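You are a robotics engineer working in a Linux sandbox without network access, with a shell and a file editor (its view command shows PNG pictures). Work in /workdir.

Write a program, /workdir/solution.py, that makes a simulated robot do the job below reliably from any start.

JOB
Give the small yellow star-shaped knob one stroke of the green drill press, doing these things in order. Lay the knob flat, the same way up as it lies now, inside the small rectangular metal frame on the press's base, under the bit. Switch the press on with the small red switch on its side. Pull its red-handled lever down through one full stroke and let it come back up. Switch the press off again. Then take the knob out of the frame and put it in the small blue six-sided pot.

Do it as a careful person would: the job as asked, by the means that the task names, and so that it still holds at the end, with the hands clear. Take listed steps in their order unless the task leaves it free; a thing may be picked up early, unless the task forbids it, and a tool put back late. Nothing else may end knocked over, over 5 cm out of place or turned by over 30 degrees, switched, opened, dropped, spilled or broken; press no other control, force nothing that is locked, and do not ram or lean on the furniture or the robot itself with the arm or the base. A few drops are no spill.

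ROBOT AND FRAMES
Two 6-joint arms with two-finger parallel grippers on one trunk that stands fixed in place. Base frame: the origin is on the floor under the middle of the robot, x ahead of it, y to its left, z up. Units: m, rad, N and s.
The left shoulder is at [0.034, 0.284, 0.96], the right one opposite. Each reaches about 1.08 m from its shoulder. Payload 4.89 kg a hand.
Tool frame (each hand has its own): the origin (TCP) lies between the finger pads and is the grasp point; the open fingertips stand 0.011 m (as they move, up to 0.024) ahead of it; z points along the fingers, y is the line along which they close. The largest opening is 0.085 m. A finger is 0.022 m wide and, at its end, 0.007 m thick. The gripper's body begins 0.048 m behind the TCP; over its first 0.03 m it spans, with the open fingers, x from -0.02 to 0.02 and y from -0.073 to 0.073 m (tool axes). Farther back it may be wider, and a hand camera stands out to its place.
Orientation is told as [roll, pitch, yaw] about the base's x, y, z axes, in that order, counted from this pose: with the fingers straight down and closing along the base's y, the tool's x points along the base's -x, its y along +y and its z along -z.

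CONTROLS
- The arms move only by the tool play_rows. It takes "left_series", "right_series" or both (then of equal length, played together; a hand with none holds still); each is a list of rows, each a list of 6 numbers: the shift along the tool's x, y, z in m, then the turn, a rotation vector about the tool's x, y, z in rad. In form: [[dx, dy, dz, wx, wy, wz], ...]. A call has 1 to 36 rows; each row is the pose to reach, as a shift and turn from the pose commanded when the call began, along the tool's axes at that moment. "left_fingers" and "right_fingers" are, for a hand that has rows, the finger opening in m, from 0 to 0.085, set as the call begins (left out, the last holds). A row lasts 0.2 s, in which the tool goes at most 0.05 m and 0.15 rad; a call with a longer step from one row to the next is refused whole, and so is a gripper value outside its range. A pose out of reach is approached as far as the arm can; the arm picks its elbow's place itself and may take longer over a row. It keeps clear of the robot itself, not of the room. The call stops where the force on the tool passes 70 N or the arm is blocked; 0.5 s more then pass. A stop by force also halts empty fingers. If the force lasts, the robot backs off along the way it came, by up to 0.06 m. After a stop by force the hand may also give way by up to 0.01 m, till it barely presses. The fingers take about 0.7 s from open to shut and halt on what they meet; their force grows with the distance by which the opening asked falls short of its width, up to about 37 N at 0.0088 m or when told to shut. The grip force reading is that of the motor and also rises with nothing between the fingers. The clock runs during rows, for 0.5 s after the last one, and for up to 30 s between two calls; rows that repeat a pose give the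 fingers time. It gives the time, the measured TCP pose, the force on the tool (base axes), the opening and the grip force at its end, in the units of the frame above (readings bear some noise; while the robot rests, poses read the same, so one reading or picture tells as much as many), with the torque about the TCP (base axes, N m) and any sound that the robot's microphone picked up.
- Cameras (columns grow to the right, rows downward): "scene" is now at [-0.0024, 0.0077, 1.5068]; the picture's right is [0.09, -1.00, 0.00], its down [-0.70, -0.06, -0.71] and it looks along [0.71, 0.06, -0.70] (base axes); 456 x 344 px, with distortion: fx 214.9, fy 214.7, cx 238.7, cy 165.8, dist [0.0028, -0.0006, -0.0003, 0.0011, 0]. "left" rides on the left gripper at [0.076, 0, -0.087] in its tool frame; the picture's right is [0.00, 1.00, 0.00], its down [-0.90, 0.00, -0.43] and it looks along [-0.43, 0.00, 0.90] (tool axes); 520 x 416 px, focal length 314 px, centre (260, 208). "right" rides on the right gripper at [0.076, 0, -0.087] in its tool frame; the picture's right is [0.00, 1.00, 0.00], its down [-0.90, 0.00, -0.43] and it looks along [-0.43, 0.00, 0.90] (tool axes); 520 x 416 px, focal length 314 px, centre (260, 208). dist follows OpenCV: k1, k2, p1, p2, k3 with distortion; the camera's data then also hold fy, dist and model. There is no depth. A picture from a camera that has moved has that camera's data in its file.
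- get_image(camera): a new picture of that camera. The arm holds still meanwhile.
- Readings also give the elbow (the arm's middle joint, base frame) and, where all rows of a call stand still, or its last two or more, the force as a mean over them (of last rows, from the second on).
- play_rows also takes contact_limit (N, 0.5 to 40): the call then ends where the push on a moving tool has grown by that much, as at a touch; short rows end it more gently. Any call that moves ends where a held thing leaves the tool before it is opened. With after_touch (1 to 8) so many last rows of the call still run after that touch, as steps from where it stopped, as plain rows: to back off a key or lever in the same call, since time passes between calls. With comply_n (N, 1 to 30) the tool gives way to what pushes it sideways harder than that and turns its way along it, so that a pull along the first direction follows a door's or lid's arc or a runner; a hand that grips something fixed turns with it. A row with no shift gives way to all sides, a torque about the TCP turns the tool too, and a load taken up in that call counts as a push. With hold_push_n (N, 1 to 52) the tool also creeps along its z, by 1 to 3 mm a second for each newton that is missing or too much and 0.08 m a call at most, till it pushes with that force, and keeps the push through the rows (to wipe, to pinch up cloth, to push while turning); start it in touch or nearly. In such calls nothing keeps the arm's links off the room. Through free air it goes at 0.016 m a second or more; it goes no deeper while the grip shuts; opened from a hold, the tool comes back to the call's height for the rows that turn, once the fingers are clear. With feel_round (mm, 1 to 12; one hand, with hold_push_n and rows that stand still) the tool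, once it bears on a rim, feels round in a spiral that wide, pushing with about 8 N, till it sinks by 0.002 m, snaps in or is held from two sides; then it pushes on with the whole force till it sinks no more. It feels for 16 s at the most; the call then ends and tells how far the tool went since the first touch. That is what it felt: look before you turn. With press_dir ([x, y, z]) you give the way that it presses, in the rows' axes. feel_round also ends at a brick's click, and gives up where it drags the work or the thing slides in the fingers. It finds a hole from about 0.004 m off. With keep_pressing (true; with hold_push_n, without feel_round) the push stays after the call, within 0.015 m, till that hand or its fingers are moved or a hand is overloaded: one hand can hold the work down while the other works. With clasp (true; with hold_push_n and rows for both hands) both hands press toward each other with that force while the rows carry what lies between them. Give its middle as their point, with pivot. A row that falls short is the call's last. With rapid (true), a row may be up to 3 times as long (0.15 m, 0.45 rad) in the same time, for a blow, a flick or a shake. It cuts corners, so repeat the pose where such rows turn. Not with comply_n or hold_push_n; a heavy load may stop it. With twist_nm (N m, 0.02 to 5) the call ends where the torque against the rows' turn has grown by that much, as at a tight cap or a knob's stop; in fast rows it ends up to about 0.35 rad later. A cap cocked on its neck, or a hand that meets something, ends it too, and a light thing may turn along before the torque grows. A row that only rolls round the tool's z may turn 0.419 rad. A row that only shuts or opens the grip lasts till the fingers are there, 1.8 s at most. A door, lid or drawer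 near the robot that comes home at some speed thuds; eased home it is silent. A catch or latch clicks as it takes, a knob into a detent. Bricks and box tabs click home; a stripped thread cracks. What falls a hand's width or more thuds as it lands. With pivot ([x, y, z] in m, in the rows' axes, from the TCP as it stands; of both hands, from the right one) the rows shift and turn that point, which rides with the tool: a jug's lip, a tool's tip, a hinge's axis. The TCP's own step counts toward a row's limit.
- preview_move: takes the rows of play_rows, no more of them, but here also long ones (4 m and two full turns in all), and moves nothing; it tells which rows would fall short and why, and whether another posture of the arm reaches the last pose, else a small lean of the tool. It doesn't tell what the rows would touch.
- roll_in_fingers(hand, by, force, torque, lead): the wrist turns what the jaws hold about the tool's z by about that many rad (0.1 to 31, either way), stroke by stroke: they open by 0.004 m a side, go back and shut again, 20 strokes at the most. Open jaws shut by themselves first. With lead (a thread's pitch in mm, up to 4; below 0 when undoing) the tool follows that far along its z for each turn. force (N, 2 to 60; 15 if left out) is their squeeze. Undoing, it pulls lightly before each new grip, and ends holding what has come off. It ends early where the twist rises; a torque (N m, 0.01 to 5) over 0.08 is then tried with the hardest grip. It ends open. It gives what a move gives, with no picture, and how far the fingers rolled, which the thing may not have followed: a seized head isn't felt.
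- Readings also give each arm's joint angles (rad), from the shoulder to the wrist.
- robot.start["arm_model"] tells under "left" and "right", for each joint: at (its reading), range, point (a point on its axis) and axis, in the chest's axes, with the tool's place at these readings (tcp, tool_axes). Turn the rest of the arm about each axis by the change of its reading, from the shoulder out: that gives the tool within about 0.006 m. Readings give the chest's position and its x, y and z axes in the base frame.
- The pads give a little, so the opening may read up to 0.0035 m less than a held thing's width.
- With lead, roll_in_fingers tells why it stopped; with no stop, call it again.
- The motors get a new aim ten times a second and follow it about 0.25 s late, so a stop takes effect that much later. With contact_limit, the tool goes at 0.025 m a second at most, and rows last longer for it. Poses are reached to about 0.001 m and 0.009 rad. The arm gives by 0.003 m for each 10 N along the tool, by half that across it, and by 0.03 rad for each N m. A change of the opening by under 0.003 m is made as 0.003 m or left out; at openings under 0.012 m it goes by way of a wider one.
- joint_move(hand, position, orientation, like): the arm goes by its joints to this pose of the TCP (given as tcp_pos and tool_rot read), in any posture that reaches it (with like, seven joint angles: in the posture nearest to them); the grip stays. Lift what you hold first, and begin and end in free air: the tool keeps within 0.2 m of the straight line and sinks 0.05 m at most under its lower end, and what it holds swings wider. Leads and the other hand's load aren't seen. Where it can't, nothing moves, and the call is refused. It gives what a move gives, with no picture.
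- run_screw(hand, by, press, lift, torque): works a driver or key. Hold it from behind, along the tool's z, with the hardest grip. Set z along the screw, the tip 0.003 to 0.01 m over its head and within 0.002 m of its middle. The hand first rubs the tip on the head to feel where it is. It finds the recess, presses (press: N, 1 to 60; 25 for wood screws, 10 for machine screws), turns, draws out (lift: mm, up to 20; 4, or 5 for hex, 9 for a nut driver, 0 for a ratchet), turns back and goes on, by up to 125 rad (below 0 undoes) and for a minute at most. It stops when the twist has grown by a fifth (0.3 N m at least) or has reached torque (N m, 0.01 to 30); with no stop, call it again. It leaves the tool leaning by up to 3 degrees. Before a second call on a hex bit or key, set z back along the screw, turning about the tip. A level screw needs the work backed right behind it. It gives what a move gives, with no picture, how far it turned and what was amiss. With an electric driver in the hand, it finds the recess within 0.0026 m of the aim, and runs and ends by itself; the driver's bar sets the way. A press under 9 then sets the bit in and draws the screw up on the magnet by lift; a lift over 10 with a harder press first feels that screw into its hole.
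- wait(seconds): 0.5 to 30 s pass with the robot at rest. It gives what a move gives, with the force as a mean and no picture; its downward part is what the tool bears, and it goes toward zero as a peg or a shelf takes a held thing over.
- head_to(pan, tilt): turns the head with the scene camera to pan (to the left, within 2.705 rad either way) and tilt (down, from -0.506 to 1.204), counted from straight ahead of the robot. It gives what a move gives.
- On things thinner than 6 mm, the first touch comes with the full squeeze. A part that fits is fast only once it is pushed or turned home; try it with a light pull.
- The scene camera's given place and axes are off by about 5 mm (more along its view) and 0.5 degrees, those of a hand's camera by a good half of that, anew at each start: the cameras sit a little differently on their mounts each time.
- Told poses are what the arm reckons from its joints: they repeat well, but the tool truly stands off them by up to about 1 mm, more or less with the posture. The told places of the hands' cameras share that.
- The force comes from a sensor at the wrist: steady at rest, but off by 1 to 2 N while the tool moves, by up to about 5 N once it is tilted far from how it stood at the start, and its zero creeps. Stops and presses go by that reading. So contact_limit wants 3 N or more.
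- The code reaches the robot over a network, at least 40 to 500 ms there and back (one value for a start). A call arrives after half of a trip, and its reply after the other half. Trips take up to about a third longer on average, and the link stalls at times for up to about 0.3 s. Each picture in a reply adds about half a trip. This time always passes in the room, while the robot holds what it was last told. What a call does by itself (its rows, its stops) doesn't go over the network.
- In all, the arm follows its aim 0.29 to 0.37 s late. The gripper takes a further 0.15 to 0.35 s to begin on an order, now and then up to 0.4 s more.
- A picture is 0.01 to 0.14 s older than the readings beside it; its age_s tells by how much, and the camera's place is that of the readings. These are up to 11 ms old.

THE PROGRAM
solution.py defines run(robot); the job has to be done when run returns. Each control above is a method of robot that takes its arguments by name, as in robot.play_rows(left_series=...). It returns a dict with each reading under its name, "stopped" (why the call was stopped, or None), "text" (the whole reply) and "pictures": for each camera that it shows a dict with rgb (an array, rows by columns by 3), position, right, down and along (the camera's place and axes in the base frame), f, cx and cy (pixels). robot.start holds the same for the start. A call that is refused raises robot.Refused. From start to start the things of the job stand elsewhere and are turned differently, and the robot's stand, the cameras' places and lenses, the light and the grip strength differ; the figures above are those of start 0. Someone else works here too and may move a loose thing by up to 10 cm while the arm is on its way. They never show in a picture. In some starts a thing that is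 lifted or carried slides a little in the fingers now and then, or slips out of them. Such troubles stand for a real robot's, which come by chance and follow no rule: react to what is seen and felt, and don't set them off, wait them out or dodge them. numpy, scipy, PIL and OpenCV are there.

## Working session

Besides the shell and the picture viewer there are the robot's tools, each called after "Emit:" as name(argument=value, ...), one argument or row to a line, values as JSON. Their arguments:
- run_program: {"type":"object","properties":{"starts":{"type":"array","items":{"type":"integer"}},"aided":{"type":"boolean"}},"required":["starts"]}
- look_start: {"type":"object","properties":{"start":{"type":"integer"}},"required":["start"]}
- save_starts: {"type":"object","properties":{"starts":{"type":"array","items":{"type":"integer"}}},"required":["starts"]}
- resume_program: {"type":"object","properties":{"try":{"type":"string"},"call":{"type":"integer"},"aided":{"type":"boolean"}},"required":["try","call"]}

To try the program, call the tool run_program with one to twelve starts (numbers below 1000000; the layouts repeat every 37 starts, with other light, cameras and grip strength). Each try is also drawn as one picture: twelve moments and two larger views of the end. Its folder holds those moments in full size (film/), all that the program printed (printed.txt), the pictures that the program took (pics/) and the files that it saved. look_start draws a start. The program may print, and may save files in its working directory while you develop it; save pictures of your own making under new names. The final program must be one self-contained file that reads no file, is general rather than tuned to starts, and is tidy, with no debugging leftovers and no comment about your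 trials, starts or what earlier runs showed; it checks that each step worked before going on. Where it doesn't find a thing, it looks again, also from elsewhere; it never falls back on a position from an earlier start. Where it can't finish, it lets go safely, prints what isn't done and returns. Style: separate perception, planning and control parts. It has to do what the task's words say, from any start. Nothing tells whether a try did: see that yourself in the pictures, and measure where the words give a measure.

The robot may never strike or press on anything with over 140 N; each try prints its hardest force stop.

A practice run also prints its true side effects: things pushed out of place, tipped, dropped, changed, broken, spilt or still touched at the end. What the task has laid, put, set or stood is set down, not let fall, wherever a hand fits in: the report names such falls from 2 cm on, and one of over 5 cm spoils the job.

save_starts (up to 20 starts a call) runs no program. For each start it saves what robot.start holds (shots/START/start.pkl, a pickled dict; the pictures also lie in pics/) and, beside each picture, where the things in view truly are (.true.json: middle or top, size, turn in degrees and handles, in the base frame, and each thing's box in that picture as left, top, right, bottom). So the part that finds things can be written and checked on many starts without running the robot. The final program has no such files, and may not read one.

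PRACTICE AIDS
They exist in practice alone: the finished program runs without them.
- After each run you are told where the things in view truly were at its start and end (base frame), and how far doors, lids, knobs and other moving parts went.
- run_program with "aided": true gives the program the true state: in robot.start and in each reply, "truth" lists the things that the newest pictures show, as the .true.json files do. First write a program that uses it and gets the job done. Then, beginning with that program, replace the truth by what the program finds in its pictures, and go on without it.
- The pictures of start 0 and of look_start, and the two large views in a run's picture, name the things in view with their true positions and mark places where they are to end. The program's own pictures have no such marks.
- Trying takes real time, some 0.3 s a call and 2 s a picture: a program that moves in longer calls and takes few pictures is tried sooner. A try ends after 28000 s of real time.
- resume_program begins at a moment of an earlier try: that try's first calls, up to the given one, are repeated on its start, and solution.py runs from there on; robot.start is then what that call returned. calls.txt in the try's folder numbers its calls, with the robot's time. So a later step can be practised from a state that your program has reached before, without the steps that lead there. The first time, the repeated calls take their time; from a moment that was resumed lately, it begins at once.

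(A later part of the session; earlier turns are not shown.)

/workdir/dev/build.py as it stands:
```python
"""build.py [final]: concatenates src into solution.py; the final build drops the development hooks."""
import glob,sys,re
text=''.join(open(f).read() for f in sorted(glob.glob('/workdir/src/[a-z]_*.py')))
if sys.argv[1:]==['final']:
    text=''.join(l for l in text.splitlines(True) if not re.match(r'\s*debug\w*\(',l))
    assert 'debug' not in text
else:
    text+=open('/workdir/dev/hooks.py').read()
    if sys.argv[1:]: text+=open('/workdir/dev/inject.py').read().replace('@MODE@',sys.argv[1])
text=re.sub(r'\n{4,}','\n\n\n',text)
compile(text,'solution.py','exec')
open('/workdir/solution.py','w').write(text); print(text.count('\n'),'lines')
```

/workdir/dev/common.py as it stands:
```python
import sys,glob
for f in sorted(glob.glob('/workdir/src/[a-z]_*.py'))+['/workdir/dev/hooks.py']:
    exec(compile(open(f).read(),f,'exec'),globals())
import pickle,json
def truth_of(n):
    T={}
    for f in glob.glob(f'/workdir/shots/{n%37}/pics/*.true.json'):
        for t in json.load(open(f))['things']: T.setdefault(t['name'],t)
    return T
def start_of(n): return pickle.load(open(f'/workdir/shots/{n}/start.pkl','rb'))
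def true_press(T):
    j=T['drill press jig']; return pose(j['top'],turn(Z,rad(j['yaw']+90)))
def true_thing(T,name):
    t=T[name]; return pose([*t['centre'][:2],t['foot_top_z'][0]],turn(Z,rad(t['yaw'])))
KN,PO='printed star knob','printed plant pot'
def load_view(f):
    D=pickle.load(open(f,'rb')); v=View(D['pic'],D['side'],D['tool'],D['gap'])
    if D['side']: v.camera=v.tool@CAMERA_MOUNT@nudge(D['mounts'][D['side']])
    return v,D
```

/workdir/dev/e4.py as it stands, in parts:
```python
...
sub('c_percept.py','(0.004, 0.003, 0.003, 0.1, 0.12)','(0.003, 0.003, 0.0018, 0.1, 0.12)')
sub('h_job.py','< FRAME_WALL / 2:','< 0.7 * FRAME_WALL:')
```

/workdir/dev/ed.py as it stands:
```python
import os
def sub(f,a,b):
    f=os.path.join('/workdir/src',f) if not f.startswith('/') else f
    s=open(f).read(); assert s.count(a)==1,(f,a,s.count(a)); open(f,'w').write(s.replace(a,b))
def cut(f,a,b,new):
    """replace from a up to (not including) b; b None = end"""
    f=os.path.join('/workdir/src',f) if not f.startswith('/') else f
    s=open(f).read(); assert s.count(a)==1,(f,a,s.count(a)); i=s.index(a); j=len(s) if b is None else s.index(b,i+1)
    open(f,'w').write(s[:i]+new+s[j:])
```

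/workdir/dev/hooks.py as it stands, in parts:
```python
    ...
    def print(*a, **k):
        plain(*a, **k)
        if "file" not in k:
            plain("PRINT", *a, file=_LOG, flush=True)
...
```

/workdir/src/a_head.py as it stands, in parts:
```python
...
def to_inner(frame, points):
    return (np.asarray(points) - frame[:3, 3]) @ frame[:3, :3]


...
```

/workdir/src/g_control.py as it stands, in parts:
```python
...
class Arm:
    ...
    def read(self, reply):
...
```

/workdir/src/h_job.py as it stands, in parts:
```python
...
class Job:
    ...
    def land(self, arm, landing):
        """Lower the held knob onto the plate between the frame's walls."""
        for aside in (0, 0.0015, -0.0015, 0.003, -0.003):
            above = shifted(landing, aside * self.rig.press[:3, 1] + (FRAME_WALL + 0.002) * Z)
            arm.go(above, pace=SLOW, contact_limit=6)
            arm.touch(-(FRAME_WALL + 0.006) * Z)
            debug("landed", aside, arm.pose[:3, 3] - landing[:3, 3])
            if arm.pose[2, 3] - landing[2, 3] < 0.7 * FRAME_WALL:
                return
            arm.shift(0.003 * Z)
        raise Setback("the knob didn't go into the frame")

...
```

```bash
cd /workdir; python dev/digest.py 024; grep -h "lever 7\|lever 6" runs/024_*/log.txt; cat runs/024_start20149/printed.txt | tail -5
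```

```text
024_start20017 | k0err 2.2 | K 0.93 0.92 0.74 | P 0.99 0.99 | seat -10.7,-1.0 -11.0,-0.1 | hand 0.92/0.7/-0 0.94/0.5/1 | still 0.97/0.6/1.00 0.83/1.8/0.99 0.91/0.5/1.00 | land 1
024_start20029 | k0err 0.9 | K 0.93 0.92 0.75 | P 0.95 0.95 | seat -11.1,-1.3 -10.6,0.3 | hand 0.94/0.5/0 0.96/1.3/2 | still 0.94/0.7/1.00 0.78/1.1/0.99 0.73/0.4/1.00 | land 1
024_start20041 | k0err 1.3 | K 0.92 0.90 0.81 0.40 | P 0.98 0.99 | seat -10.2,-1.1 -11.3,0.2 | hand 0.96/1.1/1 0.94/1.6/2 | still 0.97/1.4/1.00 0.80/1.8/1.00 0.90/1.4/1.00 | land 1
024_start20053 | k0err 1.4 | K 0.95 0.88 0.78 | P 0.99 0.99 | seat -11.0,-1.1 -10.7,-0.2 | hand 0.93/0.2/-0 0.92/0.1/0 | still 0.94/0.7/1.00 0.79/1.2/1.00 0.96/1.9/1.00 | land 3
024_start20065 | k0err 1.4 | K 0.91 0.88 0.81 | P 0.98 0.98 | seat -11.1,-1.0 -10.8,-0.7 | hand 0.94/0.6/0 0.93/0.5/0 | still 0.93/0.4/1.00 0.88/0.5/1.00 0.78/0.7/1.00 | land 1
024_start20077 | k0err 1.2 | K 0.93 0.92 0.73 | P 0.98 0.98 | seat -11.4,0.1 -10.8,1.1 | hand 0.93/1.0/1 0.90/0.7/0 | still 0.96/0.4/1.00 0.84/1.0/1.00 0.96/1.7/1.00 | land 1
024_start20089 | k0err 1.8 | K 0.93 0.87 0.82 | P 0.98 0.98 | seat -10.4,-1.1 -10.1,-0.6 | hand 0.97/0.6/1 0.95/0.6/0 | still 0.95/0.6/1.00 0.87/1.8/0.99 0.94/1.7/1.00 | land 1
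024_start20101 | k0err 1.1 | K 0.94 0.90 0.81 | P 0.99 0.98 | seat -11.3,-0.8 -10.9,-0.2 | hand 0.91/0.6/1 0.89/1.4/2 | still 0.95/0.8/1.00 0.85/0.2/1.00 0.97/1.1/1.00 | land 1
024_start20113 | k0err 0.9 | K 0.95 0.95 0.85 | P 0.99 0.99 | seat -11.4,-0.7 -11.1,2.2 | hand 0.95/1.0/0 0.96/0.4/-0 | still 0.98/0.3/1.00 0.71/1.6/1.00 0.85/0.4/1.00 | land 3
024_start20125 | k0err 1.5 | K 0.89 0.88 0.90 0.81 | P 0.98 0.98 | seat -11.2,-1.2 -10.9,0.8 | hand 0.94/1.5/1 0.94/0.4/1 | still 0.94/1.0/1.00 0.85/0.8/1.00 0.90/1.0/1.00 | land 1
024_start20137 | k0err 0.2 | K 0.94 0.94 0.92 | P 0.99 0.99 | seat -10.9,-0.2 -10.7,1.4 | hand 0.93/0.5/1 0.88/1.7/-0 | still 0.94/0.2/1.00 0.84/1.2/1.00 0.96/0.3/1.00 | land 1
024_start20149 | k0err 0.4 | K 0.92 0.94 0.88 0.80 | P 0.98 0.99 | seat -10.2,-1.9 -9.7,-0.5 | hand 0.92/1.0/0 0.97/0.8/1 | still 0.93/0.8/1.00 0.98/0.8/1.00 0.70/1.4/1.00 0.93/0.9/1.00 | land 1
      [ 46.3 v7] set down 0.0573 0.0004
[120.5 v12] lever 78.0 [-1.4 -1.   6.4] 0.0351
[123.5 v12] lever 78.0 [-3.8 -4.2  5.1] 0.0353
[131.9 v12] lever 78.0 [0.6 2.4 7.4] 0.036
[136.0 v12] lever 78.0 [-1.9 -3.6  6.5] 0.0353
[126.8 v12] lever 78.0 [ 0.4 -1.4  7.2] 0.0355
[120.6 v12] lever 78.0 [-4.2  2.6  4.9] 0.0355
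[120.0 v12] lever 78.5 [1.5 2.9 6.6] 0.0352
[117.6 v12] lever 78.0 [-0.7 -1.1  8.8] 0.0348
[130.5 v12] lever 78.0 [-3.6  0.4  6.5] 0.0352
[116.2 v12] lever 78.0 [-2.8 -3.1 12.2] 0.0352
[125.8 v12] lever 78.0 [-4.  -0.4  7.5] 0.0365
[140.4 v14] lever 77.5 [-6.4  2.5  4.5] 0.0351
The job is done.
```

```bash
cd /workdir; grep -h "landed\|at wall" runs/024_start20053/log.txt runs/024_start20113/log.txt; for d in runs/01[4-9]_* runs/02*; do grep -c landed $d/log.txt; done | sort | uniq -c; grep -h -B3 "landed -0.0015\|landed 0.003\|landed -0.003" runs/01[4-9]_*/log.txt runs/02[0-3]*/log.txt | grep "landed\|in hand"; sed -n 1,22p runs/024_start20149/log.txt | cut -c1-150; cat runs/024_start20125/log.txt | grep -A3 "at wall"
```

```text
[ 52.8 v8] landed 0 [-0.0008  0.0005  0.0058]
[ 57.8 v8] landed 0.0015 [-0.0017  0.0012  0.0059]
[ 63.9 v8] landed -0.0015 [ 0.0006  0.0001 -0.0001]
[ 68.2 v8] at wall [ 0.0005 -0.0011  0.0012]
[ 48.6 v8] landed 0 [-0.0007  0.0003  0.0066]
[ 53.1 v8] landed 0.0015 [-0.0013  0.0018  0.0066]
[ 58.7 v8] landed -0.0015 [ 0.0002 -0.0002  0.0009]
[ 62.6 v8] at wall [ 0.0001 -0.0005  0.0015]
     12 0
     56 1
      3 2
      7 3
      2 6
[116.0 v21] in hand 0.5285 [0.0022 0.0008 0.0012 0.0032 0.0705 0.0078]
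[123.6 v21] landed 0 [0.0008 0.0009 0.0055]
[128.0 v21] landed 0.0015 [0.0005 0.0022 0.0059]
[133.5 v21] landed -0.0015 [ 0.0011 -0.0004  0.0007]
[ 45.3 v8] in hand 0.9341 [-0.0002  0.0004 -0.0004  0.0032  0.006   0.0218]
[ 52.4 v8] landed 0 [-0.0004  0.0005  0.0065]
[ 57.4 v8] landed 0.0015 [-0.0015  0.0014  0.0068]
[ 63.5 v8] landed -0.0015 [ 0.0006 -0.0004  0.0008]
[ 55.2 v11] in hand 0.9311 [-0.0017 -0.0002 -0.002   0.0033  0.0208  0.0324]
[ 63.1 v11] landed 0 [-0.0001  0.0005  0.0033]
[ 68.3 v11] landed 0.0015 [-0.0014  0.0007  0.0032]
[ 73.5 v11] landed -0.0015 [ 0.0013 -0.0014  0.0031]
[ 78.6 v11] landed 0.003 [-0.0017  0.0011  0.003 ]
[ 83.9 v11] landed -0.003 [ 0.0014 -0.0017  0.003 ]
[ 84.0 v12] in hand 0.9031 [ 0.0001  0.0001 -0.0001  0.0018  0.0056  0.0004]
[ 90.9 v12] landed 0 [-0.0013 -0.0005  0.0075]
[ 95.5 v12] landed 0.0015 [-0.0019  0.0004  0.0077]
[100.3 v12] landed -0.0015 [ 0.     -0.0008  0.0076]
[105.6 v12] landed 0.003 [-0.0018  0.001   0.0074]
[110.5 v12] landed -0.003 [ 0.0017 -0.0017  0.0077]
[179.2 v17] in hand 0.9742 [ 0.      0.0008  0.0001  0.0027 -0.0223  0.0127]
[187.2 v17] landed 0 [-0.0001  0.0009  0.0051]
[192.6 v17] landed 0.0015 [-0.0016  0.0011  0.0052]
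[199.2 v17] landed -0.0015 [ 0.0007  0.     -0.0007]
[177.4 v17] in hand 0.9151 [-0.0001 -0.0002 -0.      0.004  -0.025  -0.0541]
[185.6 v17] landed 0 [-0.0009 -0.0006  0.0046]
[191.1 v17] landed 0.0015 [-0.0013  0.0003  0.0051]
[197.4 v17] landed -0.0015 [ 0.0008 -0.0011  0.0011]
[177.4 v17] in hand 0.9309 [ 0.0001  0.0007 -0.0009  0.0072  0.045   0.0033]
[185.0 v17] landed 0 [0.     0.0005 0.0051]
[190.3 v17] landed 0.0015 [0.0006 0.0018 0.0057]
[196.6 v17] landed -0.0015 [ 0.0004 -0.0009  0.0013]
[  0.0 v1] STEP lay the knob in the frame
[  8.9 v2] noticed pot 0.8902 0.0022
[  8.9 v2] survey 1 mount [ 0.   1.6 -2.  -3.2  0.  -0. ] press [0.7861 0.0231 0.7599] 0.55 
[ 13.3 v3] survey 2 mount [-1.9  1.5 -4.6  2.2 -2.9  1.6] press [0.7838 0.02   0.7599] 0.13 
[ 17.0 v4] survey 3 mount [-1.5  0.2 -4.1 -2.2 -3.8  1. ] press [0.7838 0.0201 0.7599] 0.15 
[ 21.6 v5] noticed pot 0.869 0.0026
[ 21.6 v5] survey 4 mount [-2.2  0.7 -3.9 -1.  -1.   1.7] press [0.7842 0.0201 0.7599] 0.28 
[ 24.8 v6] seen knob 0.92 [ 136.2 -218.4  -19.6] -13.8
[ 24.8 v6] pick right 2.9755 0.0
[ 29.5 v7] still there knob 0.9348 0.0008 1.0
[ 35.2 v7] gripped 0.0159
[ 46.3 v7] set down 0.0573 0.0004
[ 52.9 v8] seen knob 0.94 [ -30.3 -160.3  -19.4] -0.5
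[ 52.9 v8] pick right 0.0 0.0
[ 56.2 v9] still there knob 0.9773 0.0008 1.0
[ 62.0 v9] gripped 0.0151
[ 67.0 v10] in hand 0.9176 [-0.0001 -0.001  -0.0003 -0.0008  0.0051 -0.0045]
[ 74.8 v10] landed 0 [-0.0006 -0.0001  0.0001]
[ 78.2 v10] at wall [ 0.0016 -0.0004  0.0007]
[ 86.5 v11] seen knob 0.88 [-10.2  -1.9   0.6] 1.1
[ 86.5 v11] STEP switch the press on
[100.0 v12] switch 0.0006
[ 56.6 v8] at wall [ 0.0006 -0.0005  0.0019]
[ 63.8 v9] seen knob 0.90 [-11.2  -1.2   0.7] -0.2
[ 63.8 v9] STEP switch the press on
[ 75.3 v9]    aim left [ 4.8  6.7 -1.  -2.9  1.9  8.2]
```

```bash
cd /workdir/dev; cat > /tmp/moved.py <<'E'
import sys,glob,re; sys.path.insert(0,'/workdir/dev')
from common import *
def nums(l): return [float(x) for x in re.findall(r'-?\d+\.?\d*(?:e-?\d+)?',l.split(']',1)[1])]
tot=0
for d in sorted(glob.glob('/workdir/runs/01[4-9]_*')+glob.glob('/workdir/runs/02[2-9]_*')):
    n=int(d.split('start')[1]); L=open(d+'/log.txt').read().split('\n'); T=truth_of(n); P=true_press(T); tot+=1
    for key,name in(('seen knob',KN),('seen pot',PO)):
        ks=[(l,nums(l)) for l in L if key in l and nums(l)[0]>0.68]
        if key=='seen knob': ks=ks[:1]
        for l,k in ks:
            e=np.linalg.norm(np.array(k[1:3])-1000*to_inner(P,T[name]['centre'])[:2])
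            if e>12: print(d.split('/')[-1],key,round(e),l[:70]); break
print(tot)
E
python /tmp/moved.py; grep -h "noticed\|STEP\|seen pot\|INJECT" ../runs/018_start9012/log.txt ../runs/023_start9028/log.txt | cut -c1-100
```

```text
018_start9012 seen pot 95 [238.4 v23] seen pot 0.96 [-104.9  145.1  -21. ] -25.9
023_start9028 seen pot 97 [323.5 v29] seen pot 0.83 [178.8  87.9 -20.5] 0.7
72
[  0.0 v1] STEP lay the knob in the frame
[  9.4 v2] noticed pot 0.8956 0.0076
[ 22.7 v5] noticed pot 0.9426 0.0028
[ 43.5 v7] INJECT drop at 0.9342 [-0.0304 -0.1685  0.0196]
[ 96.9 v12] STEP switch the press on
[122.0 v14] STEP pull the lever
[161.5 v17] STEP switch the press off
[189.6 v19] STEP put the knob in the pot
[210.6 v20] seen pot 0.98 [-18.9 188.2 -20.3] -25.6
[231.1 v22] INJECT drop at 0.1832 [-0.0513  0.0293  0.0183]
[238.4 v23] noticed pot 0.9576 0.0962
[238.4 v23] seen pot 0.96 [-104.9  145.1  -21. ] -25.9
[244.7 v24] seen pot 0.99 [-105.4  144.7  -19.7] -25.6
[289.5 v29] seen pot 0.99 [-105.6  144.6  -20.2] -25.8
[289.5 v29] STEP move the hands clear
[  0.0 v1] STEP lay the knob in the frame
[ 10.3 v2] noticed pot 0.9529 0.0045
[ 14.6 v3] noticed pot 0.945 0.0026
[ 41.5 v7] INJECT drop at 0.6256 [-0.0393 -0.0689  0.0177]
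[176.8 v18] STEP switch the press on
[203.2 v20] STEP pull the lever
[242.2 v23] STEP switch the press off
[269.8 v25] STEP put the knob in the pot
[292.2 v26] seen pot 0.98 [122.  166.3 -19.8] 3.5
[314.6 v28] INJECT drop at 0.2637 [-0.0349  0.0617  0.0175]
[323.5 v29] seen pot 0.83 [178.8  87.9 -20.5] 0.7
[328.6 v30] seen pot 0.85 [179.2  88.1 -20.6] -0.0
[389.3 v35] noticed pot 0.9654 0.0009
[404.1 v38] seen pot 0.99 [178.6  88.9 -19.8] 0.9
[447.6 v42] seen pot 0.98 [175.3  89.9 -19.8] 2.7
[447.6 v42] STEP move the hands clear
```

```bash
cd /workdir/dev; python - <<'E'
from ed import *
sub('h_job.py','(0, 0.0015, -0.0015, 0.003, -0.003)','(0, -0.0015, 0.0015, -0.003, 0.003)')
E
cd ..; python dev/build.py
```

```text
2123 lines
```

Emit:
run_program(
  starts=[9012,9028,9013,9017,9024,9049],
)

```text
start 9012: the program ran to its end; ended at 265 s after 98 calls; force stops 0; side effects: none; picture: runs/025_start9012/film.png
truly, at the start (base frame, m): printed star knob middle [0.921, -0.198, 0.752], turned 58.0 degrees; drill press jig top [0.785, 0.02, 0.76], turned -90.0 degrees; drill press power switch middle [0.867, 0.059, 0.935], slid to 0.0 (shut 0.0, open 0.014); drill press lever middle [0.776, -0.029, 1.029], turned to -0.0 degrees (shut 0.0, open 78.0); printed plant pot middle [0.765, 0.208, 0.768], turned 124.0 degrees
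truly, at the end (base frame, m): printed star knob middle [0.765, 0.208, 0.756], turned 62.0 degrees; drill press jig top [0.785, 0.02, 0.76], turned -90.0 degrees; drill press power switch middle [0.867, 0.059, 0.935], slid to -0.0 (shut 0.0, open 0.014); drill press lever middle [0.776, -0.029, 1.029], turned to -0.0 degrees (shut 0.0, open 78.0); printed plant pot middle [0.765, 0.208, 0.768], turned 124.0 degrees
truly, parts that move: drill press power switch slides from 0 (shut) to 14 (open) mm: 0 at the start, 0 to 14 on the way, -0 at the end; drill press lever turns from 0 (shut) to 78 (open) degrees: -0 at the start, -0 to 76.6 on the way, -0 at the end; drill press ram slides from 0 (shut) to 55 (open) mm: -0 at the start, -0 to 53.5 on the way, -0 at the end; drill press chuck turns from 0 (shut) to 360 (open) degrees: 0 at the start, 0 to 158819 on the way, 158819 at the end; disc sander disc turns from 0 (shut) to 360 (open) degrees: 0 at the start, 0 to 0 on the way, 0 at the end
The job is done.

start 9028: the program ran to its end; ended at 241 s after 88 calls; force stops 0; side effects: none; picture: runs/025_start9028/film.png
truly, at the start (base frame, m): printed star knob middle [0.752, -0.057, 0.752], turned 112.0 degrees; drill press jig top [0.612, 0.074, 0.76], turned -45.0 degrees; drill press power switch middle [0.642, 0.159, 0.935], slid to 0.0 (shut 0.0, open 0.014); drill press lever middle [0.64, 0.033, 1.029], turned to -0.0 degrees (shut 0.0, open 78.0); printed plant pot middle [0.58, 0.277, 0.768], turned 18.0 degrees; drill press ram middle [0.613, 0.075, 0.943], slid to -0.0 (shut 0.0, open 0.055); drill press chuck middle [0.612, 0.074, 0.861], turned to 0.0 degrees (shut 0.0, open 360.0)
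truly, at the end (base frame, m): printed star knob middle [0.581, 0.277, 0.756], turned 45.0 degrees; drill press jig top [0.612, 0.074, 0.76], turned -45.0 degrees; drill press power switch middle [0.642, 0.159, 0.935], slid to -0.0 (shut 0.0, open 0.014); drill press lever middle [0.64, 0.033, 1.029], turned to -0.0 degrees (shut 0.0, open 78.0); printed plant pot middle [0.582, 0.277, 0.768], turned 22.0 degrees; model car middle [0.318, 0.841, 0.928], turned 105.0 degrees; red model car front wheels middle [0.329, 0.8, 0.913], turned to -0.0 degrees (shut 0.0, open 360.0); filament spool middle [0.211, 0.962, 0.71], turned -39.0 degrees; filament spool middle [0.28, 0.893, 0.71], turned -83.0 degrees; model car middle [0.46, 0.7, 0.928], turned 120.0 degrees; filament spool middle [0.337, 0.836, 0.71], turned 43.0 degrees
truly, parts that move: drill press power switch slides from 0 (shut) to 14 (open) mm: 0 at the start, 0 to 14 on the way, -0 at the end; drill press lever turns from 0 (shut) to 78 (open) degrees: -0 at the start, -0 to 76.6 on the way, -0 at the end; drill press ram slides from 0 (shut) to 55 (open) mm: -0 at the start, -0 to 53.5 on the way, -0 at the end; drill press chuck turns from 0 (shut) to 360 (open) degrees: 0 at the start, 0 to 155606 on the way, 155606 at the end; red model car front wheels turns from 0 (shut) to 360 (open) degrees: -0 at the start, -0 to -0 on the way, -0 at the end; blue model car rear wheels turns from 0 (shut) to 360 (open) degrees: -0 at the start, -0 to -0 on the way, -0 at the end; disc sander disc turns from 0 (shut) to 360 (open) degrees: 0 at the start, 0 to 0 on the way, 0 at the end; blue model car front wheels turns from 0 (shut) to 360 (open) degrees: -0 at the start, -0 to -0 on the way, -0 at the end
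The job is done.

start 9013: the program ran to its end; ended at 235 s after 84 calls; force stops 0; side effects: none; picture: runs/025_start9013/film.png
truly, at the start (base frame, m): printed star knob middle [0.711, -0.003, 0.752], turned 122.0 degrees; drill press jig top [0.612, 0.074, 0.76], turned -45.0 degrees; drill press power switch middle [0.642, 0.159, 0.935], slid to 0.0 (shut 0.0, open 0.014); drill press lever middle [0.64, 0.033, 1.029], turned to -0.0 degrees (shut 0.0, open 78.0); printed plant pot middle [0.47, 0.17, 0.768], turned -165.0 degrees; drill press ram middle [0.613, 0.075, 0.943], slid to -0.0 (shut 0.0, open 0.055); drill press chuck middle [0.612, 0.074, 0.861], turned to 0.0 degrees (shut 0.0, open 360.0)
truly, at the end (base frame, m): printed star knob middle [0.469, 0.17, 0.756], turned 148.0 degrees; drill press jig top [0.612, 0.074, 0.76], turned -45.0 degrees; drill press power switch middle [0.642, 0.159, 0.935], slid to -0.0 (shut 0.0, open 0.014); drill press lever middle [0.64, 0.033, 1.029], turned to -0.0 degrees (shut 0.0, open 78.0); printed plant pot middle [0.47, 0.17, 0.768], turned -165.0 degrees; model car middle [0.46, 0.7, 0.928], turned 120.0 degrees
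truly, parts that move: drill press power switch slides from 0 (shut) to 14 (open) mm: 0 at the start, 0 to 14 on the way, -0 at the end; drill press lever turns from 0 (shut) to 78 (open) degrees: -0 at the start, -0 to 76.5 on the way, -0 at the end; drill press ram slides from 0 (shut) to 55 (open) mm: -0 at the start, -0 to 53.4 on the way, -0 at the end; drill press chuck turns from 0 (shut) to 360 (open) degrees: 0 at the start, 0 to 166744 on the way, 166744 at the end; blue model car rear wheels turns from 0 (shut) to 360 (open) degrees: -0 at the start, -0 to -0 on the way, -0 at the end; disc sander disc turns from 0 (shut) to 360 (open) degrees: 0 at the start, 0 to 0 on the way, 0 at the end; red model car front wheels turns from 0 (shut) to 360 (open) degrees: -0 at the start, -0 to -0 on the way, -0 at the end
The job is done.

start 9017: the program ran to its end; ended at 225 s after 85 calls; force stops 0; side effects: none; picture: runs/025_start9017/film.png
truly, at the start (base frame, m): printed star knob middle [0.633, -0.011, 0.752], turned 1.0 degrees; drill press jig top [0.682, 0.074, 0.76], turned -45.0 degrees; drill press power switch middle [0.713, 0.159, 0.935], slid to 0.0 (shut 0.0, open 0.014); drill press lever middle [0.711, 0.033, 1.029], turned to -0.0 degrees (shut 0.0, open 78.0); printed plant pot middle [0.527, 0.05, 0.768], turned 49.0 degrees; drill press ram middle [0.683, 0.075, 0.943], slid to -0.0 (shut 0.0, open 0.055)
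truly, at the end (base frame, m): printed star knob middle [0.526, 0.049, 0.756], turned -9.0 degrees; drill press jig top [0.682, 0.074, 0.76], turned -45.0 degrees; drill press power switch middle [0.713, 0.159, 0.935], slid to -0.0 (shut 0.0, open 0.014); drill press lever middle [0.711, 0.033, 1.029], turned to -0.0 degrees (shut 0.0, open 78.0); printed plant pot middle [0.527, 0.05, 0.768], turned 49.0 degrees; red model car rear wheels middle [0.378, 0.883, 0.913], turned to -0.0 degrees (shut 0.0, open 360.0); model car middle [0.389, 0.841, 0.928], turned 105.0 degrees; filament spool middle [0.282, 0.962, 0.71], turned -39.0 degrees; filament spool middle [0.151, 1.092, 0.71], turned 86.0 degrees; filament spool middle [0.351, 0.893, 0.71], turned -83.0 degrees
truly, parts that move: drill press power switch slides from 0 (shut) to 14 (open) mm: 0 at the start, 0 to 14 on the way, -0 at the end; drill press lever turns from 0 (shut) to 78 (open) degrees: -0 at the start, -0 to 76.6 on the way, -0 at the end; drill press ram slides from 0 (shut) to 55 (open) mm: -0 at the start, -0 to 53.5 on the way, -0 at the end; red model car rear wheels turns from 0 (shut) to 360 (open) degrees: -0 at the start, -0 to -0 on the way, -0 at the end; red model car front wheels turns from 0 (shut) to 360 (open) degrees: -0 at the start, -0 to -0 on the way, -0 at the end; drill press chuck turns from 0 (shut) to 360 (open) degrees: 0 at the start, 0 to 155747 on the way, 155747 at the end; disc sander disc turns from 0 (shut) to 360 (open) degrees: 0 at the start, 0 to 0 on the way, 0 at the end
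The job is done.

start 9024: the program ran to its end; ended at 227 s after 85 calls; force stops 0; side effects: none; picture: runs/025_start9024/film.png
truly, at the start (base frame, m): printed star knob middle [0.821, -0.083, 0.752], turned 43.0 degrees; drill press jig top [0.682, 0.074, 0.76], turned -45.0 degrees; drill press power switch middle [0.713, 0.159, 0.935], slid to 0.0 (shut 0.0, open 0.014); drill press lever middle [0.711, 0.033, 1.029], turned to -0.0 degrees (shut 0.0, open 78.0); printed plant pot middle [0.601, 0.256, 0.768], turned 180.0 degrees
truly, at the end (base frame, m): printed star knob middle [0.605, 0.256, 0.756], turned 44.0 degrees; drill press jig top [0.682, 0.074, 0.76], turned -45.0 degrees; drill press power switch middle [0.713, 0.159, 0.935], slid to -0.0 (shut 0.0, open 0.014); drill press lever middle [0.711, 0.033, 1.029], turned to -0.0 degrees (shut 0.0, open 78.0); printed plant pot middle [0.604, 0.255, 0.768], turned 178.0 degrees; filament spool middle [0.282, 0.962, 0.71], turned -39.0 degrees; filament spool middle [0.351, 0.893, 0.71], turned -83.0 degrees
truly, parts that move: drill press power switch slides from 0 (shut) to 14 (open) mm: 0 at the start, 0 to 14 on the way, -0 at the end; drill press lever turns from 0 (shut) to 78 (open) degrees: -0 at the start, -0 to 76.6 on the way, -0 at the end; red model car rear wheels turns from 0 (shut) to 360 (open) degrees: -0 at the start, -0 to -0 on the way, -0 at the end; red model car front wheels turns from 0 (shut) to 360 (open) degrees: -0 at the start, -0 to -0 on the way, -0 at the end; drill press ram slides from 0 (shut) to 55 (open) mm: -0 at the start, -0 to 53.5 on the way, -0 at the end; drill press chuck turns from 0 (shut) to 360 (open) degrees: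 0 at the start, 0 to 152794 on the way, 152794 at the end; disc sander disc turns from 0 (shut) to 360 (open) degrees: 0 at the start, 0 to 0 on the way, 0 at the end; blue model car front wheels turns from 0 (shut) to 360 (open) degrees: -0 at the start, -0 to -0 on the way, -0 at the end
The job is done.

start 9049: the program ran to its end; ended at 275 s after 96 calls; force stops 0; side effects: none; picture: runs/025_start9049/film.png
truly, at the start (base frame, m): printed star knob middle [0.921, -0.198, 0.752], turned 58.0 degrees; drill press jig top [0.785, 0.02, 0.76], turned -90.0 degrees; drill press power switch middle [0.867, 0.059, 0.935], slid to 0.0 (shut 0.0, open 0.014); drill press lever middle [0.776, -0.029, 1.029], turned to -0.0 degrees (shut 0.0, open 78.0); printed plant pot middle [0.765, 0.208, 0.768], turned 124.0 degrees; drill press ram middle [0.787, 0.02, 0.943], slid to -0.0 (shut 0.0, open 0.055)
truly, at the end (base frame, m): printed star knob middle [0.765, 0.208, 0.756], turned 67.0 degrees; drill press jig top [0.785, 0.02, 0.76], turned -90.0 degrees; drill press power switch middle [0.867, 0.059, 0.935], slid to 0.0 (shut 0.0, open 0.014); drill press lever middle [0.776, -0.029, 1.029], turned to -0.0 degrees (shut 0.0, open 78.0); printed plant pot middle [0.765, 0.208, 0.768], turned 124.0 degrees
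truly, parts that move: drill press power switch slides from 0 (shut) to 14 (open) mm: 0 at the start, 0 to 14 on the way, 0 at the end; drill press lever turns from 0 (shut) to 78 (open) degrees: -0 at the start, -0 to 76.6 on the way, -0 at the end; drill press ram slides from 0 (shut) to 55 (open) mm: -0 at the start, -0 to 53.4 on the way, -0 at the end; drill press chuck turns from 0 (shut) to 360 (open) degrees: 0 at the start, 0 to 159820 on the way, 159820 at the end; disc sander disc turns from 0 (shut) to 360 (open) degrees: 0 at the start, 0 to 0 on the way, 0 at the end
The job is done.
```

```bash
cd /workdir; python dev/build.py move
```

```text
2182 lines
```

Emit:
run_program(
  starts=[31001,31006,31011,31016,31021,31026,31031,31036],
)

```text
start 31001: the program ran to its end; ended at 285 s after 111 calls; force stops 0; side effects: none; picture: runs/026_start31001/film.png
truly, at the start (base frame, m): printed star knob middle [0.779, -0.243, 0.752], turned 54.0 degrees; drill press jig top [0.682, 0.074, 0.76], turned -45.0 degrees; drill press power switch middle [0.713, 0.159, 0.935], slid to 0.0 (shut 0.0, open 0.014); drill press lever middle [0.711, 0.033, 1.029], turned to -0.0 degrees (shut 0.0, open 78.0); printed plant pot middle [0.594, 0.143, 0.768], turned -58.0 degrees; drill press ram middle [0.683, 0.075, 0.943], slid to -0.0 (shut 0.0, open 0.055)
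truly, at the end (base frame, m): printed star knob middle [0.561, 0.17, 0.756], turned 2.0 degrees; drill press jig top [0.682, 0.074, 0.76], turned -45.0 degrees; drill press power switch middle [0.713, 0.159, 0.935], slid to -0.0 (shut 0.0, open 0.014); drill press lever middle [0.711, 0.033, 1.029], turned to -0.0 degrees (shut 0.0, open 78.0); printed plant pot middle [0.561, 0.17, 0.768], turned -66.0 degrees
truly, parts that move: drill press power switch slides from 0 (shut) to 14 (open) mm: 0 at the start, 0 to 14 on the way, -0 at the end; drill press lever turns from 0 (shut) to 78 (open) degrees: -0 at the start, -0 to 76.6 on the way, -0 at the end; drill press ram slides from 0 (shut) to 55 (open) mm: -0 at the start, -0 to 53.5 on the way, -0 at the end; drill press chuck turns from 0 (shut) to 360 (open) degrees: 0 at the start, 0 to 151614 on the way, 151614 at the end; disc sander disc turns from 0 (shut) to 360 (open) degrees: 0 at the start, 0 to 0 on the way, 0 at the end; disc sander power switch slides from 0 (shut) to 14 (open) mm: 0 at the start, 0 to 0 on the way, 0 at the end; red model car rear wheels turns from 0 (shut) to 360 (open) degrees: -0 at the start, -0 to -0 on the way, -0 at the end; red model car front wheels turns from 0 (shut) to 360 (open) degrees: -0 at the start, -0 to -0 on the way, -0 at the end
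Setback: the knob isn't where it was.
Setback: the knob slipped out of the fingers.
The job is done.

start 31006: the program ran to its end; ended at 310 s after 96 calls; force stops 0; side effects: none; picture: runs/026_start31006/film.png
truly, at the start (base frame, m): printed star knob middle [0.752, -0.057, 0.752], turned 112.0 degrees; drill press jig top [0.612, 0.074, 0.76], turned -45.0 degrees; drill press power switch middle [0.642, 0.159, 0.935], slid to 0.0 (shut 0.0, open 0.014); drill press lever middle [0.64, 0.033, 1.029], turned to -0.0 degrees (shut 0.0, open 78.0); printed plant pot middle [0.58, 0.277, 0.768], turned 18.0 degrees; drill press ram middle [0.613, 0.075, 0.943], slid to -0.0 (shut 0.0, open 0.055); drill press chuck middle [0.612, 0.074, 0.861], turned to 0.0 degrees (shut 0.0, open 360.0)
truly, at the end (base frame, m): printed star knob middle [0.581, 0.277, 0.756], turned 42.0 degrees; drill press jig top [0.612, 0.074, 0.76], turned -45.0 degrees; drill press power switch middle [0.642, 0.159, 0.935], slid to -0.0 (shut 0.0, open 0.014); drill press lever middle [0.64, 0.033, 1.029], turned to -0.0 degrees (shut 0.0, open 78.0); printed plant pot middle [0.581, 0.277, 0.768], turned 19.0 degrees; model car middle [0.46, 0.7, 0.928], turned 120.0 degrees
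truly, parts that move: drill press power switch slides from 0 (shut) to 14 (open) mm: 0 at the start, 0 to 14 on the way, -0 at the end; drill press lever turns from 0 (shut) to 78 (open) degrees: -0 at the start, -0 to 76.6 on the way, -0 at the end; drill press ram slides from 0 (shut) to 55 (open) mm: -0 at the start, -0 to 53.5 on the way, -0 at the end; drill press chuck turns from 0 (shut) to 360 (open) degrees: 0 at the start, 0 to 180884 on the way, 180884 at the end; blue model car rear wheels turns from 0 (shut) to 360 (open) degrees: -0 at the start, -0 to -0 on the way, -0 at the end; disc sander disc turns from 0 (shut) to 360 (open) degrees: 0 at the start, 0 to 0 on the way, 0 at the end; red model car front wheels turns from 0 (shut) to 360 (open) degrees: -0 at the start, -0 to -0 on the way, -0 at the end; blue model car front wheels turns from 0 (shut) to 360 (open) degrees: -0 at the start, -0 to -0 on the way, -0 at the end
Setback: the knob isn't where it was.
The job is done.

start 31011: the program ran to its end; ended at 282 s after 98 calls; force stops 0; side effects: none; picture: runs/026_start31011/film.png
truly, at the start (base frame, m): printed star knob middle [0.828, -0.074, 0.752], turned 137.0 degrees; drill press jig top [0.612, 0.003, 0.76], turned -45.0 degrees; drill press power switch middle [0.642, 0.089, 0.935], slid to 0.0 (shut 0.0, open 0.014); drill press lever middle [0.64, -0.037, 1.029], turned to -0.0 degrees (shut 0.0, open 78.0); printed plant pot middle [0.445, 0.08, 0.768], turned 50.0 degrees; drill press ram middle [0.613, 0.005, 0.943], slid to -0.0 (shut 0.0, open 0.055); drill press chuck middle [0.612, 0.003, 0.861], turned to 0.0 degrees (shut 0.0, open 360.0)
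truly, at the end (base frame, m): printed star knob middle [0.444, 0.08, 0.756], turned -163.0 degrees; drill press jig top [0.612, 0.003, 0.76], turned -45.0 degrees; drill press power switch middle [0.642, 0.089, 0.935], slid to -0.0 (shut 0.0, open 0.014); drill press lever middle [0.64, -0.037, 1.029], turned to -0.0 degrees (shut 0.0, open 78.0); printed plant pot middle [0.445, 0.08, 0.768], turned 50.0 degrees; filament spool middle [0.211, 0.891, 0.71], turned -39.0 degrees; filament spool middle [0.28, 0.822, 0.71], turned -83.0 degrees
truly, parts that move: drill press power switch slides from 0 (shut) to 14 (open) mm: 0 at the start, 0 to 14 on the way, -0 at the end; drill press lever turns from 0 (shut) to 78 (open) degrees: -0 at the start, -0 to 76.6 on the way, -0 at the end; drill press ram slides from 0 (shut) to 55 (open) mm: -0 at the start, -0 to 53.5 on the way, -0 at the end; drill press chuck turns from 0 (shut) to 360 (open) degrees: 0 at the start, 0 to 172406 on the way, 172406 at the end; red model car front wheels turns from 0 (shut) to 360 (open) degrees: -0 at the start, -0 to -0 on the way, -0 at the end; blue model car rear wheels turns from 0 (shut) to 360 (open) degrees: -0 at the start, -0 to -0 on the way, -0 at the end; disc sander disc turns from 0 (shut) to 360 (open) degrees: 0 at the start, 0 to 0 on the way, 0 at the end
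Setback: the knob isn't where it was.
The job is done.

start 31016: the program ran to its end; ended at 233 s after 95 calls; force stops 0; side effects: none; picture: runs/026_start31016/film.png
truly, at the start (base frame, m): printed star knob middle [0.749, -0.188, 0.752], turned 151.0 degrees; drill press jig top [0.718, 0.039, 0.76], turned -45.0 degrees; drill press power switch middle [0.748, 0.124, 0.935], slid to 0.0 (shut 0.0, open 0.014); drill press lever middle [0.746, -0.002, 1.029], turned to -0.0 degrees (shut 0.0, open 78.0); printed plant pot middle [0.588, 0.006, 0.768], turned 175.0 degrees
truly, at the end (base frame, m): printed star knob middle [0.538, 0.057, 0.756], turned -148.0 degrees; drill press jig top [0.718, 0.039, 0.76], turned -45.0 degrees; drill press power switch middle [0.748, 0.124, 0.935], slid to -0.0 (shut 0.0, open 0.014); drill press lever middle [0.746, -0.002, 1.029], turned to -0.0 degrees (shut 0.0, open 78.0); printed plant pot middle [0.537, 0.057, 0.768], turned -179.0 degrees
truly, parts that move: drill press power switch slides from 0 (shut) to 14 (open) mm: 0 at the start, 0 to 14 on the way, -0 at the end; drill press lever turns from 0 (shut) to 78 (open) degrees: -0 at the start, -0 to 76.6 on the way, -0 at the end; drill press ram slides from 0 (shut) to 55 (open) mm: -0 at the start, -0 to 53.5 on the way, -0 at the end; drill press chuck turns from 0 (shut) to 360 (open) degrees: 0 at the start, 0 to 152205 on the way, 152205 at the end; disc sander disc turns from 0 (shut) to 360 (open) degrees: 0 at the start, 0 to 0 on the way, 0 at the end
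Setback: the knob isn't where it was.
The job is done.

start 31021: the program ran to its end; ended at 253 s after 93 calls; force stops 0; side effects: none; picture: runs/026_start31021/film.png
truly, at the start (base frame, m): printed star knob middle [0.699, -0.133, 0.752], turned 13.0 degrees; drill press jig top [0.682, 0.003, 0.76], turned -45.0 degrees; drill press power switch middle [0.713, 0.089, 0.935], slid to 0.0 (shut 0.0, open 0.014); drill press lever middle [0.711, -0.037, 1.029], turned to -0.0 degrees (shut 0.0, open 78.0); printed plant pot middle [0.495, 0.006, 0.768], turned 27.0 degrees; drill press ram middle [0.683, 0.005, 0.943], slid to -0.0 (shut 0.0, open 0.055); drill press chuck middle [0.682, 0.003, 0.861], turned to 0.0 degrees (shut 0.0, open 360.0)
truly, at the end (base frame, m): printed star knob middle [0.495, 0.006, 0.756], turned 98.0 degrees; drill press jig top [0.682, 0.003, 0.76], turned -45.0 degrees; drill press power switch middle [0.713, 0.089, 0.935], slid to -0.0 (shut 0.0, open 0.014); drill press lever middle [0.711, -0.037, 1.029], turned to -0.0 degrees (shut 0.0, open 78.0); printed plant pot middle [0.495, 0.006, 0.768], turned 27.0 degrees
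truly, parts that move: drill press power switch slides from 0 (shut) to 14 (open) mm: 0 at the start, 0 to 14 on the way, -0 at the end; drill press lever turns from 0 (shut) to 78 (open) degrees: -0 at the start, -0 to 76.6 on the way, -0 at the end; drill press ram slides from 0 (shut) to 55 (open) mm: -0 at the start, -0 to 53.4 on the way, -0 at the end; drill press chuck turns from 0 (shut) to 360 (open) degrees: 0 at the start, 0 to 165106 on the way, 165106 at the end; disc sander disc turns from 0 (shut) to 360 (open) degrees: 0 at the start, 0 to 0 on the way, 0 at the end; red model car rear wheels turns from 0 (shut) to 360 (open) degrees: -0 at the start, -0 to -0 on the way, -0 at the end; red model car front wheels turns from 0 (shut) to 360 (open) degrees: -0 at the start, -0 to -0 on the way, -0 at the end
Setback: the knob isn't where it was.
The job is done.

start 31026: the program ran to its end; ended at 267 s after 96 calls; force stops 0; side effects: none; picture: runs/026_start31026/film.png
truly, at the start (base frame, m): printed star knob middle [0.73, 0.054, 0.752], turned -101.0 degrees; drill press jig top [0.541, 0.074, 0.76], turned -45.0 degrees; drill press power switch middle [0.572, 0.159, 0.935], slid to 0.0 (shut 0.0, open 0.014); drill press lever middle [0.569, 0.033, 1.029], turned to -0.0 degrees (shut 0.0, open 78.0); printed plant pot middle [0.351, 0.105, 0.768], turned -127.0 degrees; drill press ram middle [0.542, 0.075, 0.943], slid to -0.0 (shut 0.0, open 0.055); drill press chuck middle [0.541, 0.074, 0.861], turned to 0.0 degrees (shut 0.0, open 360.0)
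truly, at the end (base frame, m): printed star knob middle [0.351, 0.105, 0.756], turned -24.0 degrees; drill press jig top [0.541, 0.074, 0.76], turned -45.0 degrees; drill press power switch middle [0.572, 0.159, 0.935], slid to -0.0 (shut 0.0, open 0.014); drill press lever middle [0.569, 0.033, 1.029], turned to -0.0 degrees (shut 0.0, open 78.0); printed plant pot middle [0.351, 0.105, 0.768], turned -127.0 degrees; filament spool middle [0.209, 0.893, 0.71], turned -83.0 degrees; filament spool middle [0.266, 0.836, 0.71], turned 43.0 degrees
truly, parts that move: drill press power switch slides from 0 (shut) to 14 (open) mm: 0 at the start, 0 to 14 on the way, -0 at the end; drill press lever turns from 0 (shut) to 78 (open) degrees: -0 at the start, -0 to 76.6 on the way, -0 at the end; drill press ram slides from 0 (shut) to 55 (open) mm: -0 at the start, -0 to 53.5 on the way, -0 at the end; drill press chuck turns from 0 (shut) to 360 (open) degrees: 0 at the start, 0 to 152203 on the way, 152203 at the end; blue model car rear wheels turns from 0 (shut) to 360 (open) degrees: -0 at the start, -0 to -0 on the way, -0 at the end; blue model car front wheels turns from 0 (shut) to 360 (open) degrees: -0 at the start, -0 to -0 on the way, -0 at the end; disc sander disc turns from 0 (shut) to 360 (open) degrees: 0 at the start, 0 to 0 on the way, 0 at the end
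Setback: the knob isn't where it was.
The job is done.

start 31031: the program ran to its end; ended at 236 s after 96 calls; force stops 0; side effects: none; picture: runs/026_start31031/film.png
truly, at the start (base frame, m): printed star knob middle [0.878, -0.004, 0.752], turned 4.0 degrees; drill press jig top [0.647, 0.109, 0.76], turned -45.0 degrees; drill press power switch middle [0.678, 0.195, 0.935], slid to 0.0 (shut 0.0, open 0.014); drill press lever middle [0.675, 0.069, 1.029], turned to -0.0 degrees (shut 0.0, open 78.0); printed plant pot middle [0.541, 0.046, 0.768], turned 72.0 degrees; drill press ram middle [0.648, 0.111, 0.943], slid to -0.0 (shut 0.0, open 0.055); drill press chuck middle [0.647, 0.109, 0.861], turned to 0.0 degrees (shut 0.0, open 360.0)
truly, at the end (base frame, m): printed star knob middle [0.541, 0.046, 0.756], turned 85.0 degrees; drill press jig top [0.647, 0.109, 0.76], turned -45.0 degrees; drill press power switch middle [0.678, 0.195, 0.935], slid to -0.0 (shut 0.0, open 0.014); drill press lever middle [0.675, 0.069, 1.029], turned to -0.0 degrees (shut 0.0, open 78.0); printed plant pot middle [0.541, 0.046, 0.768], turned 72.0 degrees; camera lens middle [0.198, 1.032, 0.98], turned 45.0 degrees; model car middle [0.354, 0.877, 0.928], turned 105.0 degrees; red model car rear wheels middle [0.343, 0.918, 0.913], turned to -0.0 degrees (shut 0.0, open 360.0); red model car front wheels middle [0.365, 0.835, 0.913], turned to -0.0 degrees (shut 0.0, open 360.0); filament spool middle [0.246, 0.997, 0.71], turned -39.0 degrees; filament spool middle [0.315, 0.928, 0.71], turned -83.0 degrees
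truly, parts that move: drill press power switch slides from 0 (shut) to 14 (open) mm: 0 at the start, 0 to 14 on the way, -0 at the end; drill press lever turns from 0 (shut) to 78 (open) degrees: -0 at the start, -0 to 76.6 on the way, -0 at the end; drill press ram slides from 0 (shut) to 55 (open) mm: -0 at the start, -0 to 53.4 on the way, -0 at the end; drill press chuck turns from 0 (shut) to 360 (open) degrees: 0 at the start, 0 to 148727 on the way, 148727 at the end; red model car rear wheels turns from 0 (shut) to 360 (open) degrees: -0 at the start, -0 to -0 on the way, -0 at the end; red model car front wheels turns from 0 (shut) to 360 (open) degrees: -0 at the start, -0 to -0 on the way, -0 at the end; blue model car rear wheels turns from 0 (shut) to 360 (open) degrees: -0 at the start, -0 to -0 on the way, -0 at the end; disc sander disc turns from 0 (shut) to 360 (open) degrees: 0 at the start, 0 to 0 on the way, 0 at the end
Setback: the knob isn't where it was.
The job is done.

start 31036: the program ran to its end; ended at 244 s after 94 calls; force stops 0; side effects: none; picture: runs/026_start31036/film.png
truly, at the start (base frame, m): printed star knob middle [0.771, -0.022, 0.752], turned 162.0 degrees; drill press jig top [0.682, 0.074, 0.76], turned -45.0 degrees; drill press power switch middle [0.713, 0.159, 0.935], slid to 0.0 (shut 0.0, open 0.014); drill press lever middle [0.711, 0.033, 1.029], turned to -0.0 degrees (shut 0.0, open 78.0); printed plant pot middle [0.539, 0.201, 0.768], turned -14.0 degrees
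truly, at the end (base frame, m): printed star knob middle [0.539, 0.2, 0.756], turned 83.0 degrees; drill press jig top [0.682, 0.074, 0.76], turned -45.0 degrees; drill press power switch middle [0.713, 0.159, 0.935], slid to -0.0 (shut 0.0, open 0.014); drill press lever middle [0.711, 0.033, 1.029], turned to -0.0 degrees (shut 0.0, open 78.0); printed plant pot middle [0.539, 0.201, 0.768], turned -14.0 degrees; camera lens middle [0.234, 0.997, 0.98], turned 45.0 degrees; model car middle [0.389, 0.841, 0.928], turned 105.0 degrees; filament spool middle [0.282, 0.962, 0.71], turned -39.0 degrees
truly, parts that move: drill press power switch slides from 0 (shut) to 14 (open) mm: 0 at the start, 0 to 14 on the way, -0 at the end; drill press lever turns from 0 (shut) to 78 (open) degrees: -0 at the start, -0 to 76.6 on the way, -0 at the end; red model car rear wheels turns from 0 (shut) to 360 (open) degrees: -0 at the start, -0 to -0 on the way, -0 at the end; red model car front wheels turns from 0 (shut) to 360 (open) degrees: -0 at the start, -0 to -0 on the way, -0 at the end; drill press ram slides from 0 (shut) to 55 (open) mm: -0 at the start, -0 to 53.5 on the way, -0 at the end; drill press chuck turns from 0 (shut) to 360 (open) degrees: 0 at the start, 0 to 153822 on the way, 153822 at the end; disc sander disc turns from 0 (shut) to 360 (open) degrees: 0 at the start, 0 to 0 on the way, 0 at the end
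Setback: the knob isn't where it was.
The job is done.
```

```bash
cd /workdir; for s in 31001 31016; do echo == $s; grep -n "INJECT\|slipped" runs/026_start$s/log.txt; sed -n '/STEP put the knob/,$p' runs/026_start$s/log.txt | grep -v "survey\|   aim" | cut -c1-200 | head -40; done; cat runs/026_start31016/printed.txt | tail -3
```

```text
== 31001
10:[ 31.1 v6] INJECT moved [-0.1547 -0.2932 -0.0196] believed [-0.1378 -0.2442 -0.0196]
19:PRINT Setback: the knob slipped out of the fingers.
58:[237.9 v26] INJECT moved [-0.0136  0.1103 -0.0202] believed [ 0.0243  0.1665 -0.0202]
[206.2 v23] STEP put the knob in the pot
[220.6 v24] seen pot 0.96 [-13.6 110.3 -20.2] -12.7
[220.6 v24] warm 45 0 2.0299 13.1634
[226.4 v25] seen knob 0.83 [-10.2   0.3   0.7] -3.8
[226.4 v25] pick for pot right 1.9891
[229.4 v26] still there knob 0.7872 0.001 0.9875
[235.7 v26] gripped 0.0156
[237.9 v26] INJECT moved [-0.0136  0.1103 -0.0202] believed [ 0.0243  0.1665 -0.0202]
[241.6 v27] noticed pot 0.9758 0.0444
[241.6 v27] in hand 0.9427 [-0.0006 -0.0003 -0.0009  0.002   0.0108 -0.0339]
[241.6 v27] still there pot 0.9866 0.0445 0.33
[248.6 v28] seen pot 0.98 [-17.7 153.2 -20.4] -21.0
[255.6 v29] in hand 0.93 [-0.0005 -0.0006 -0.0011  0.0013  0.0021  0.0356]
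[255.6 v29] still there pot 0.908 0.0015 1.0
[261.6 v29] in pot [0.0001 0.0002 0.0004]
[271.8 v30] seen pot 0.99 [-17.4 153.1 -19.9] -21.4
[271.8 v30] warm 45 45 22.855 6.0756
[271.8 v30] STEP move the hands clear
PRINT The job is done.
== 31016
10:[ 29.8 v6] INJECT moved [-0.1364 -0.1834 -0.0197] believed [-0.1041 -0.1512 -0.0197]
43:[196.0 v22] INJECT moved [-0.1147  0.068  -0.0202] believed [-0.1004  0.1243 -0.0202]
[165.6 v19] STEP put the knob in the pot
[179.8 v20] seen pot 0.99 [-114.7   68.   -20.2] -19.2
[179.8 v20] warm 45 0 2.2577 10.5381
[185.1 v21] seen knob 0.79 [-11.   -0.    0.8] -34.6
[185.1 v21] pick for pot right 2.1302
[187.8 v22] still there knob 0.7549 0.0006 1.0
[193.9 v22] gripped 0.0152
[196.0 v22] INJECT moved [-0.1147  0.068  -0.0202] believed [-0.1004  0.1243 -0.0202]
[199.3 v23] in hand 0.8373 [ 0.0001 -0.0012  0.0002 -0.0001  0.0344 -0.0458]
[199.3 v23] still there pot 0.8218 0.021 0.6076
[205.2 v24] noticed pot 0.9864 0.0213
[205.2 v24] seen pot 0.99 [-115.1  140.2  -20.1] -14.4
[210.4 v25] in hand 0.8587 [ 0.0002 -0.0001  0.0005 -0.0008 -0.0012 -0.0143]
[210.4 v25] still there pot 0.9662 0.0014 1.0
[216.4 v25] in pot [-0.0002 -0.0002 -0.0002]
[225.0 v26] seen pot 0.98 [-114.7  141.   -20.8] -14.4
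[225.0 v26] warm 45 44 25.2462 4.5463
[225.0 v26] STEP move the hands clear
PRINT The job is done.
Setback: the knob isn't where it was.
The job is done.
```

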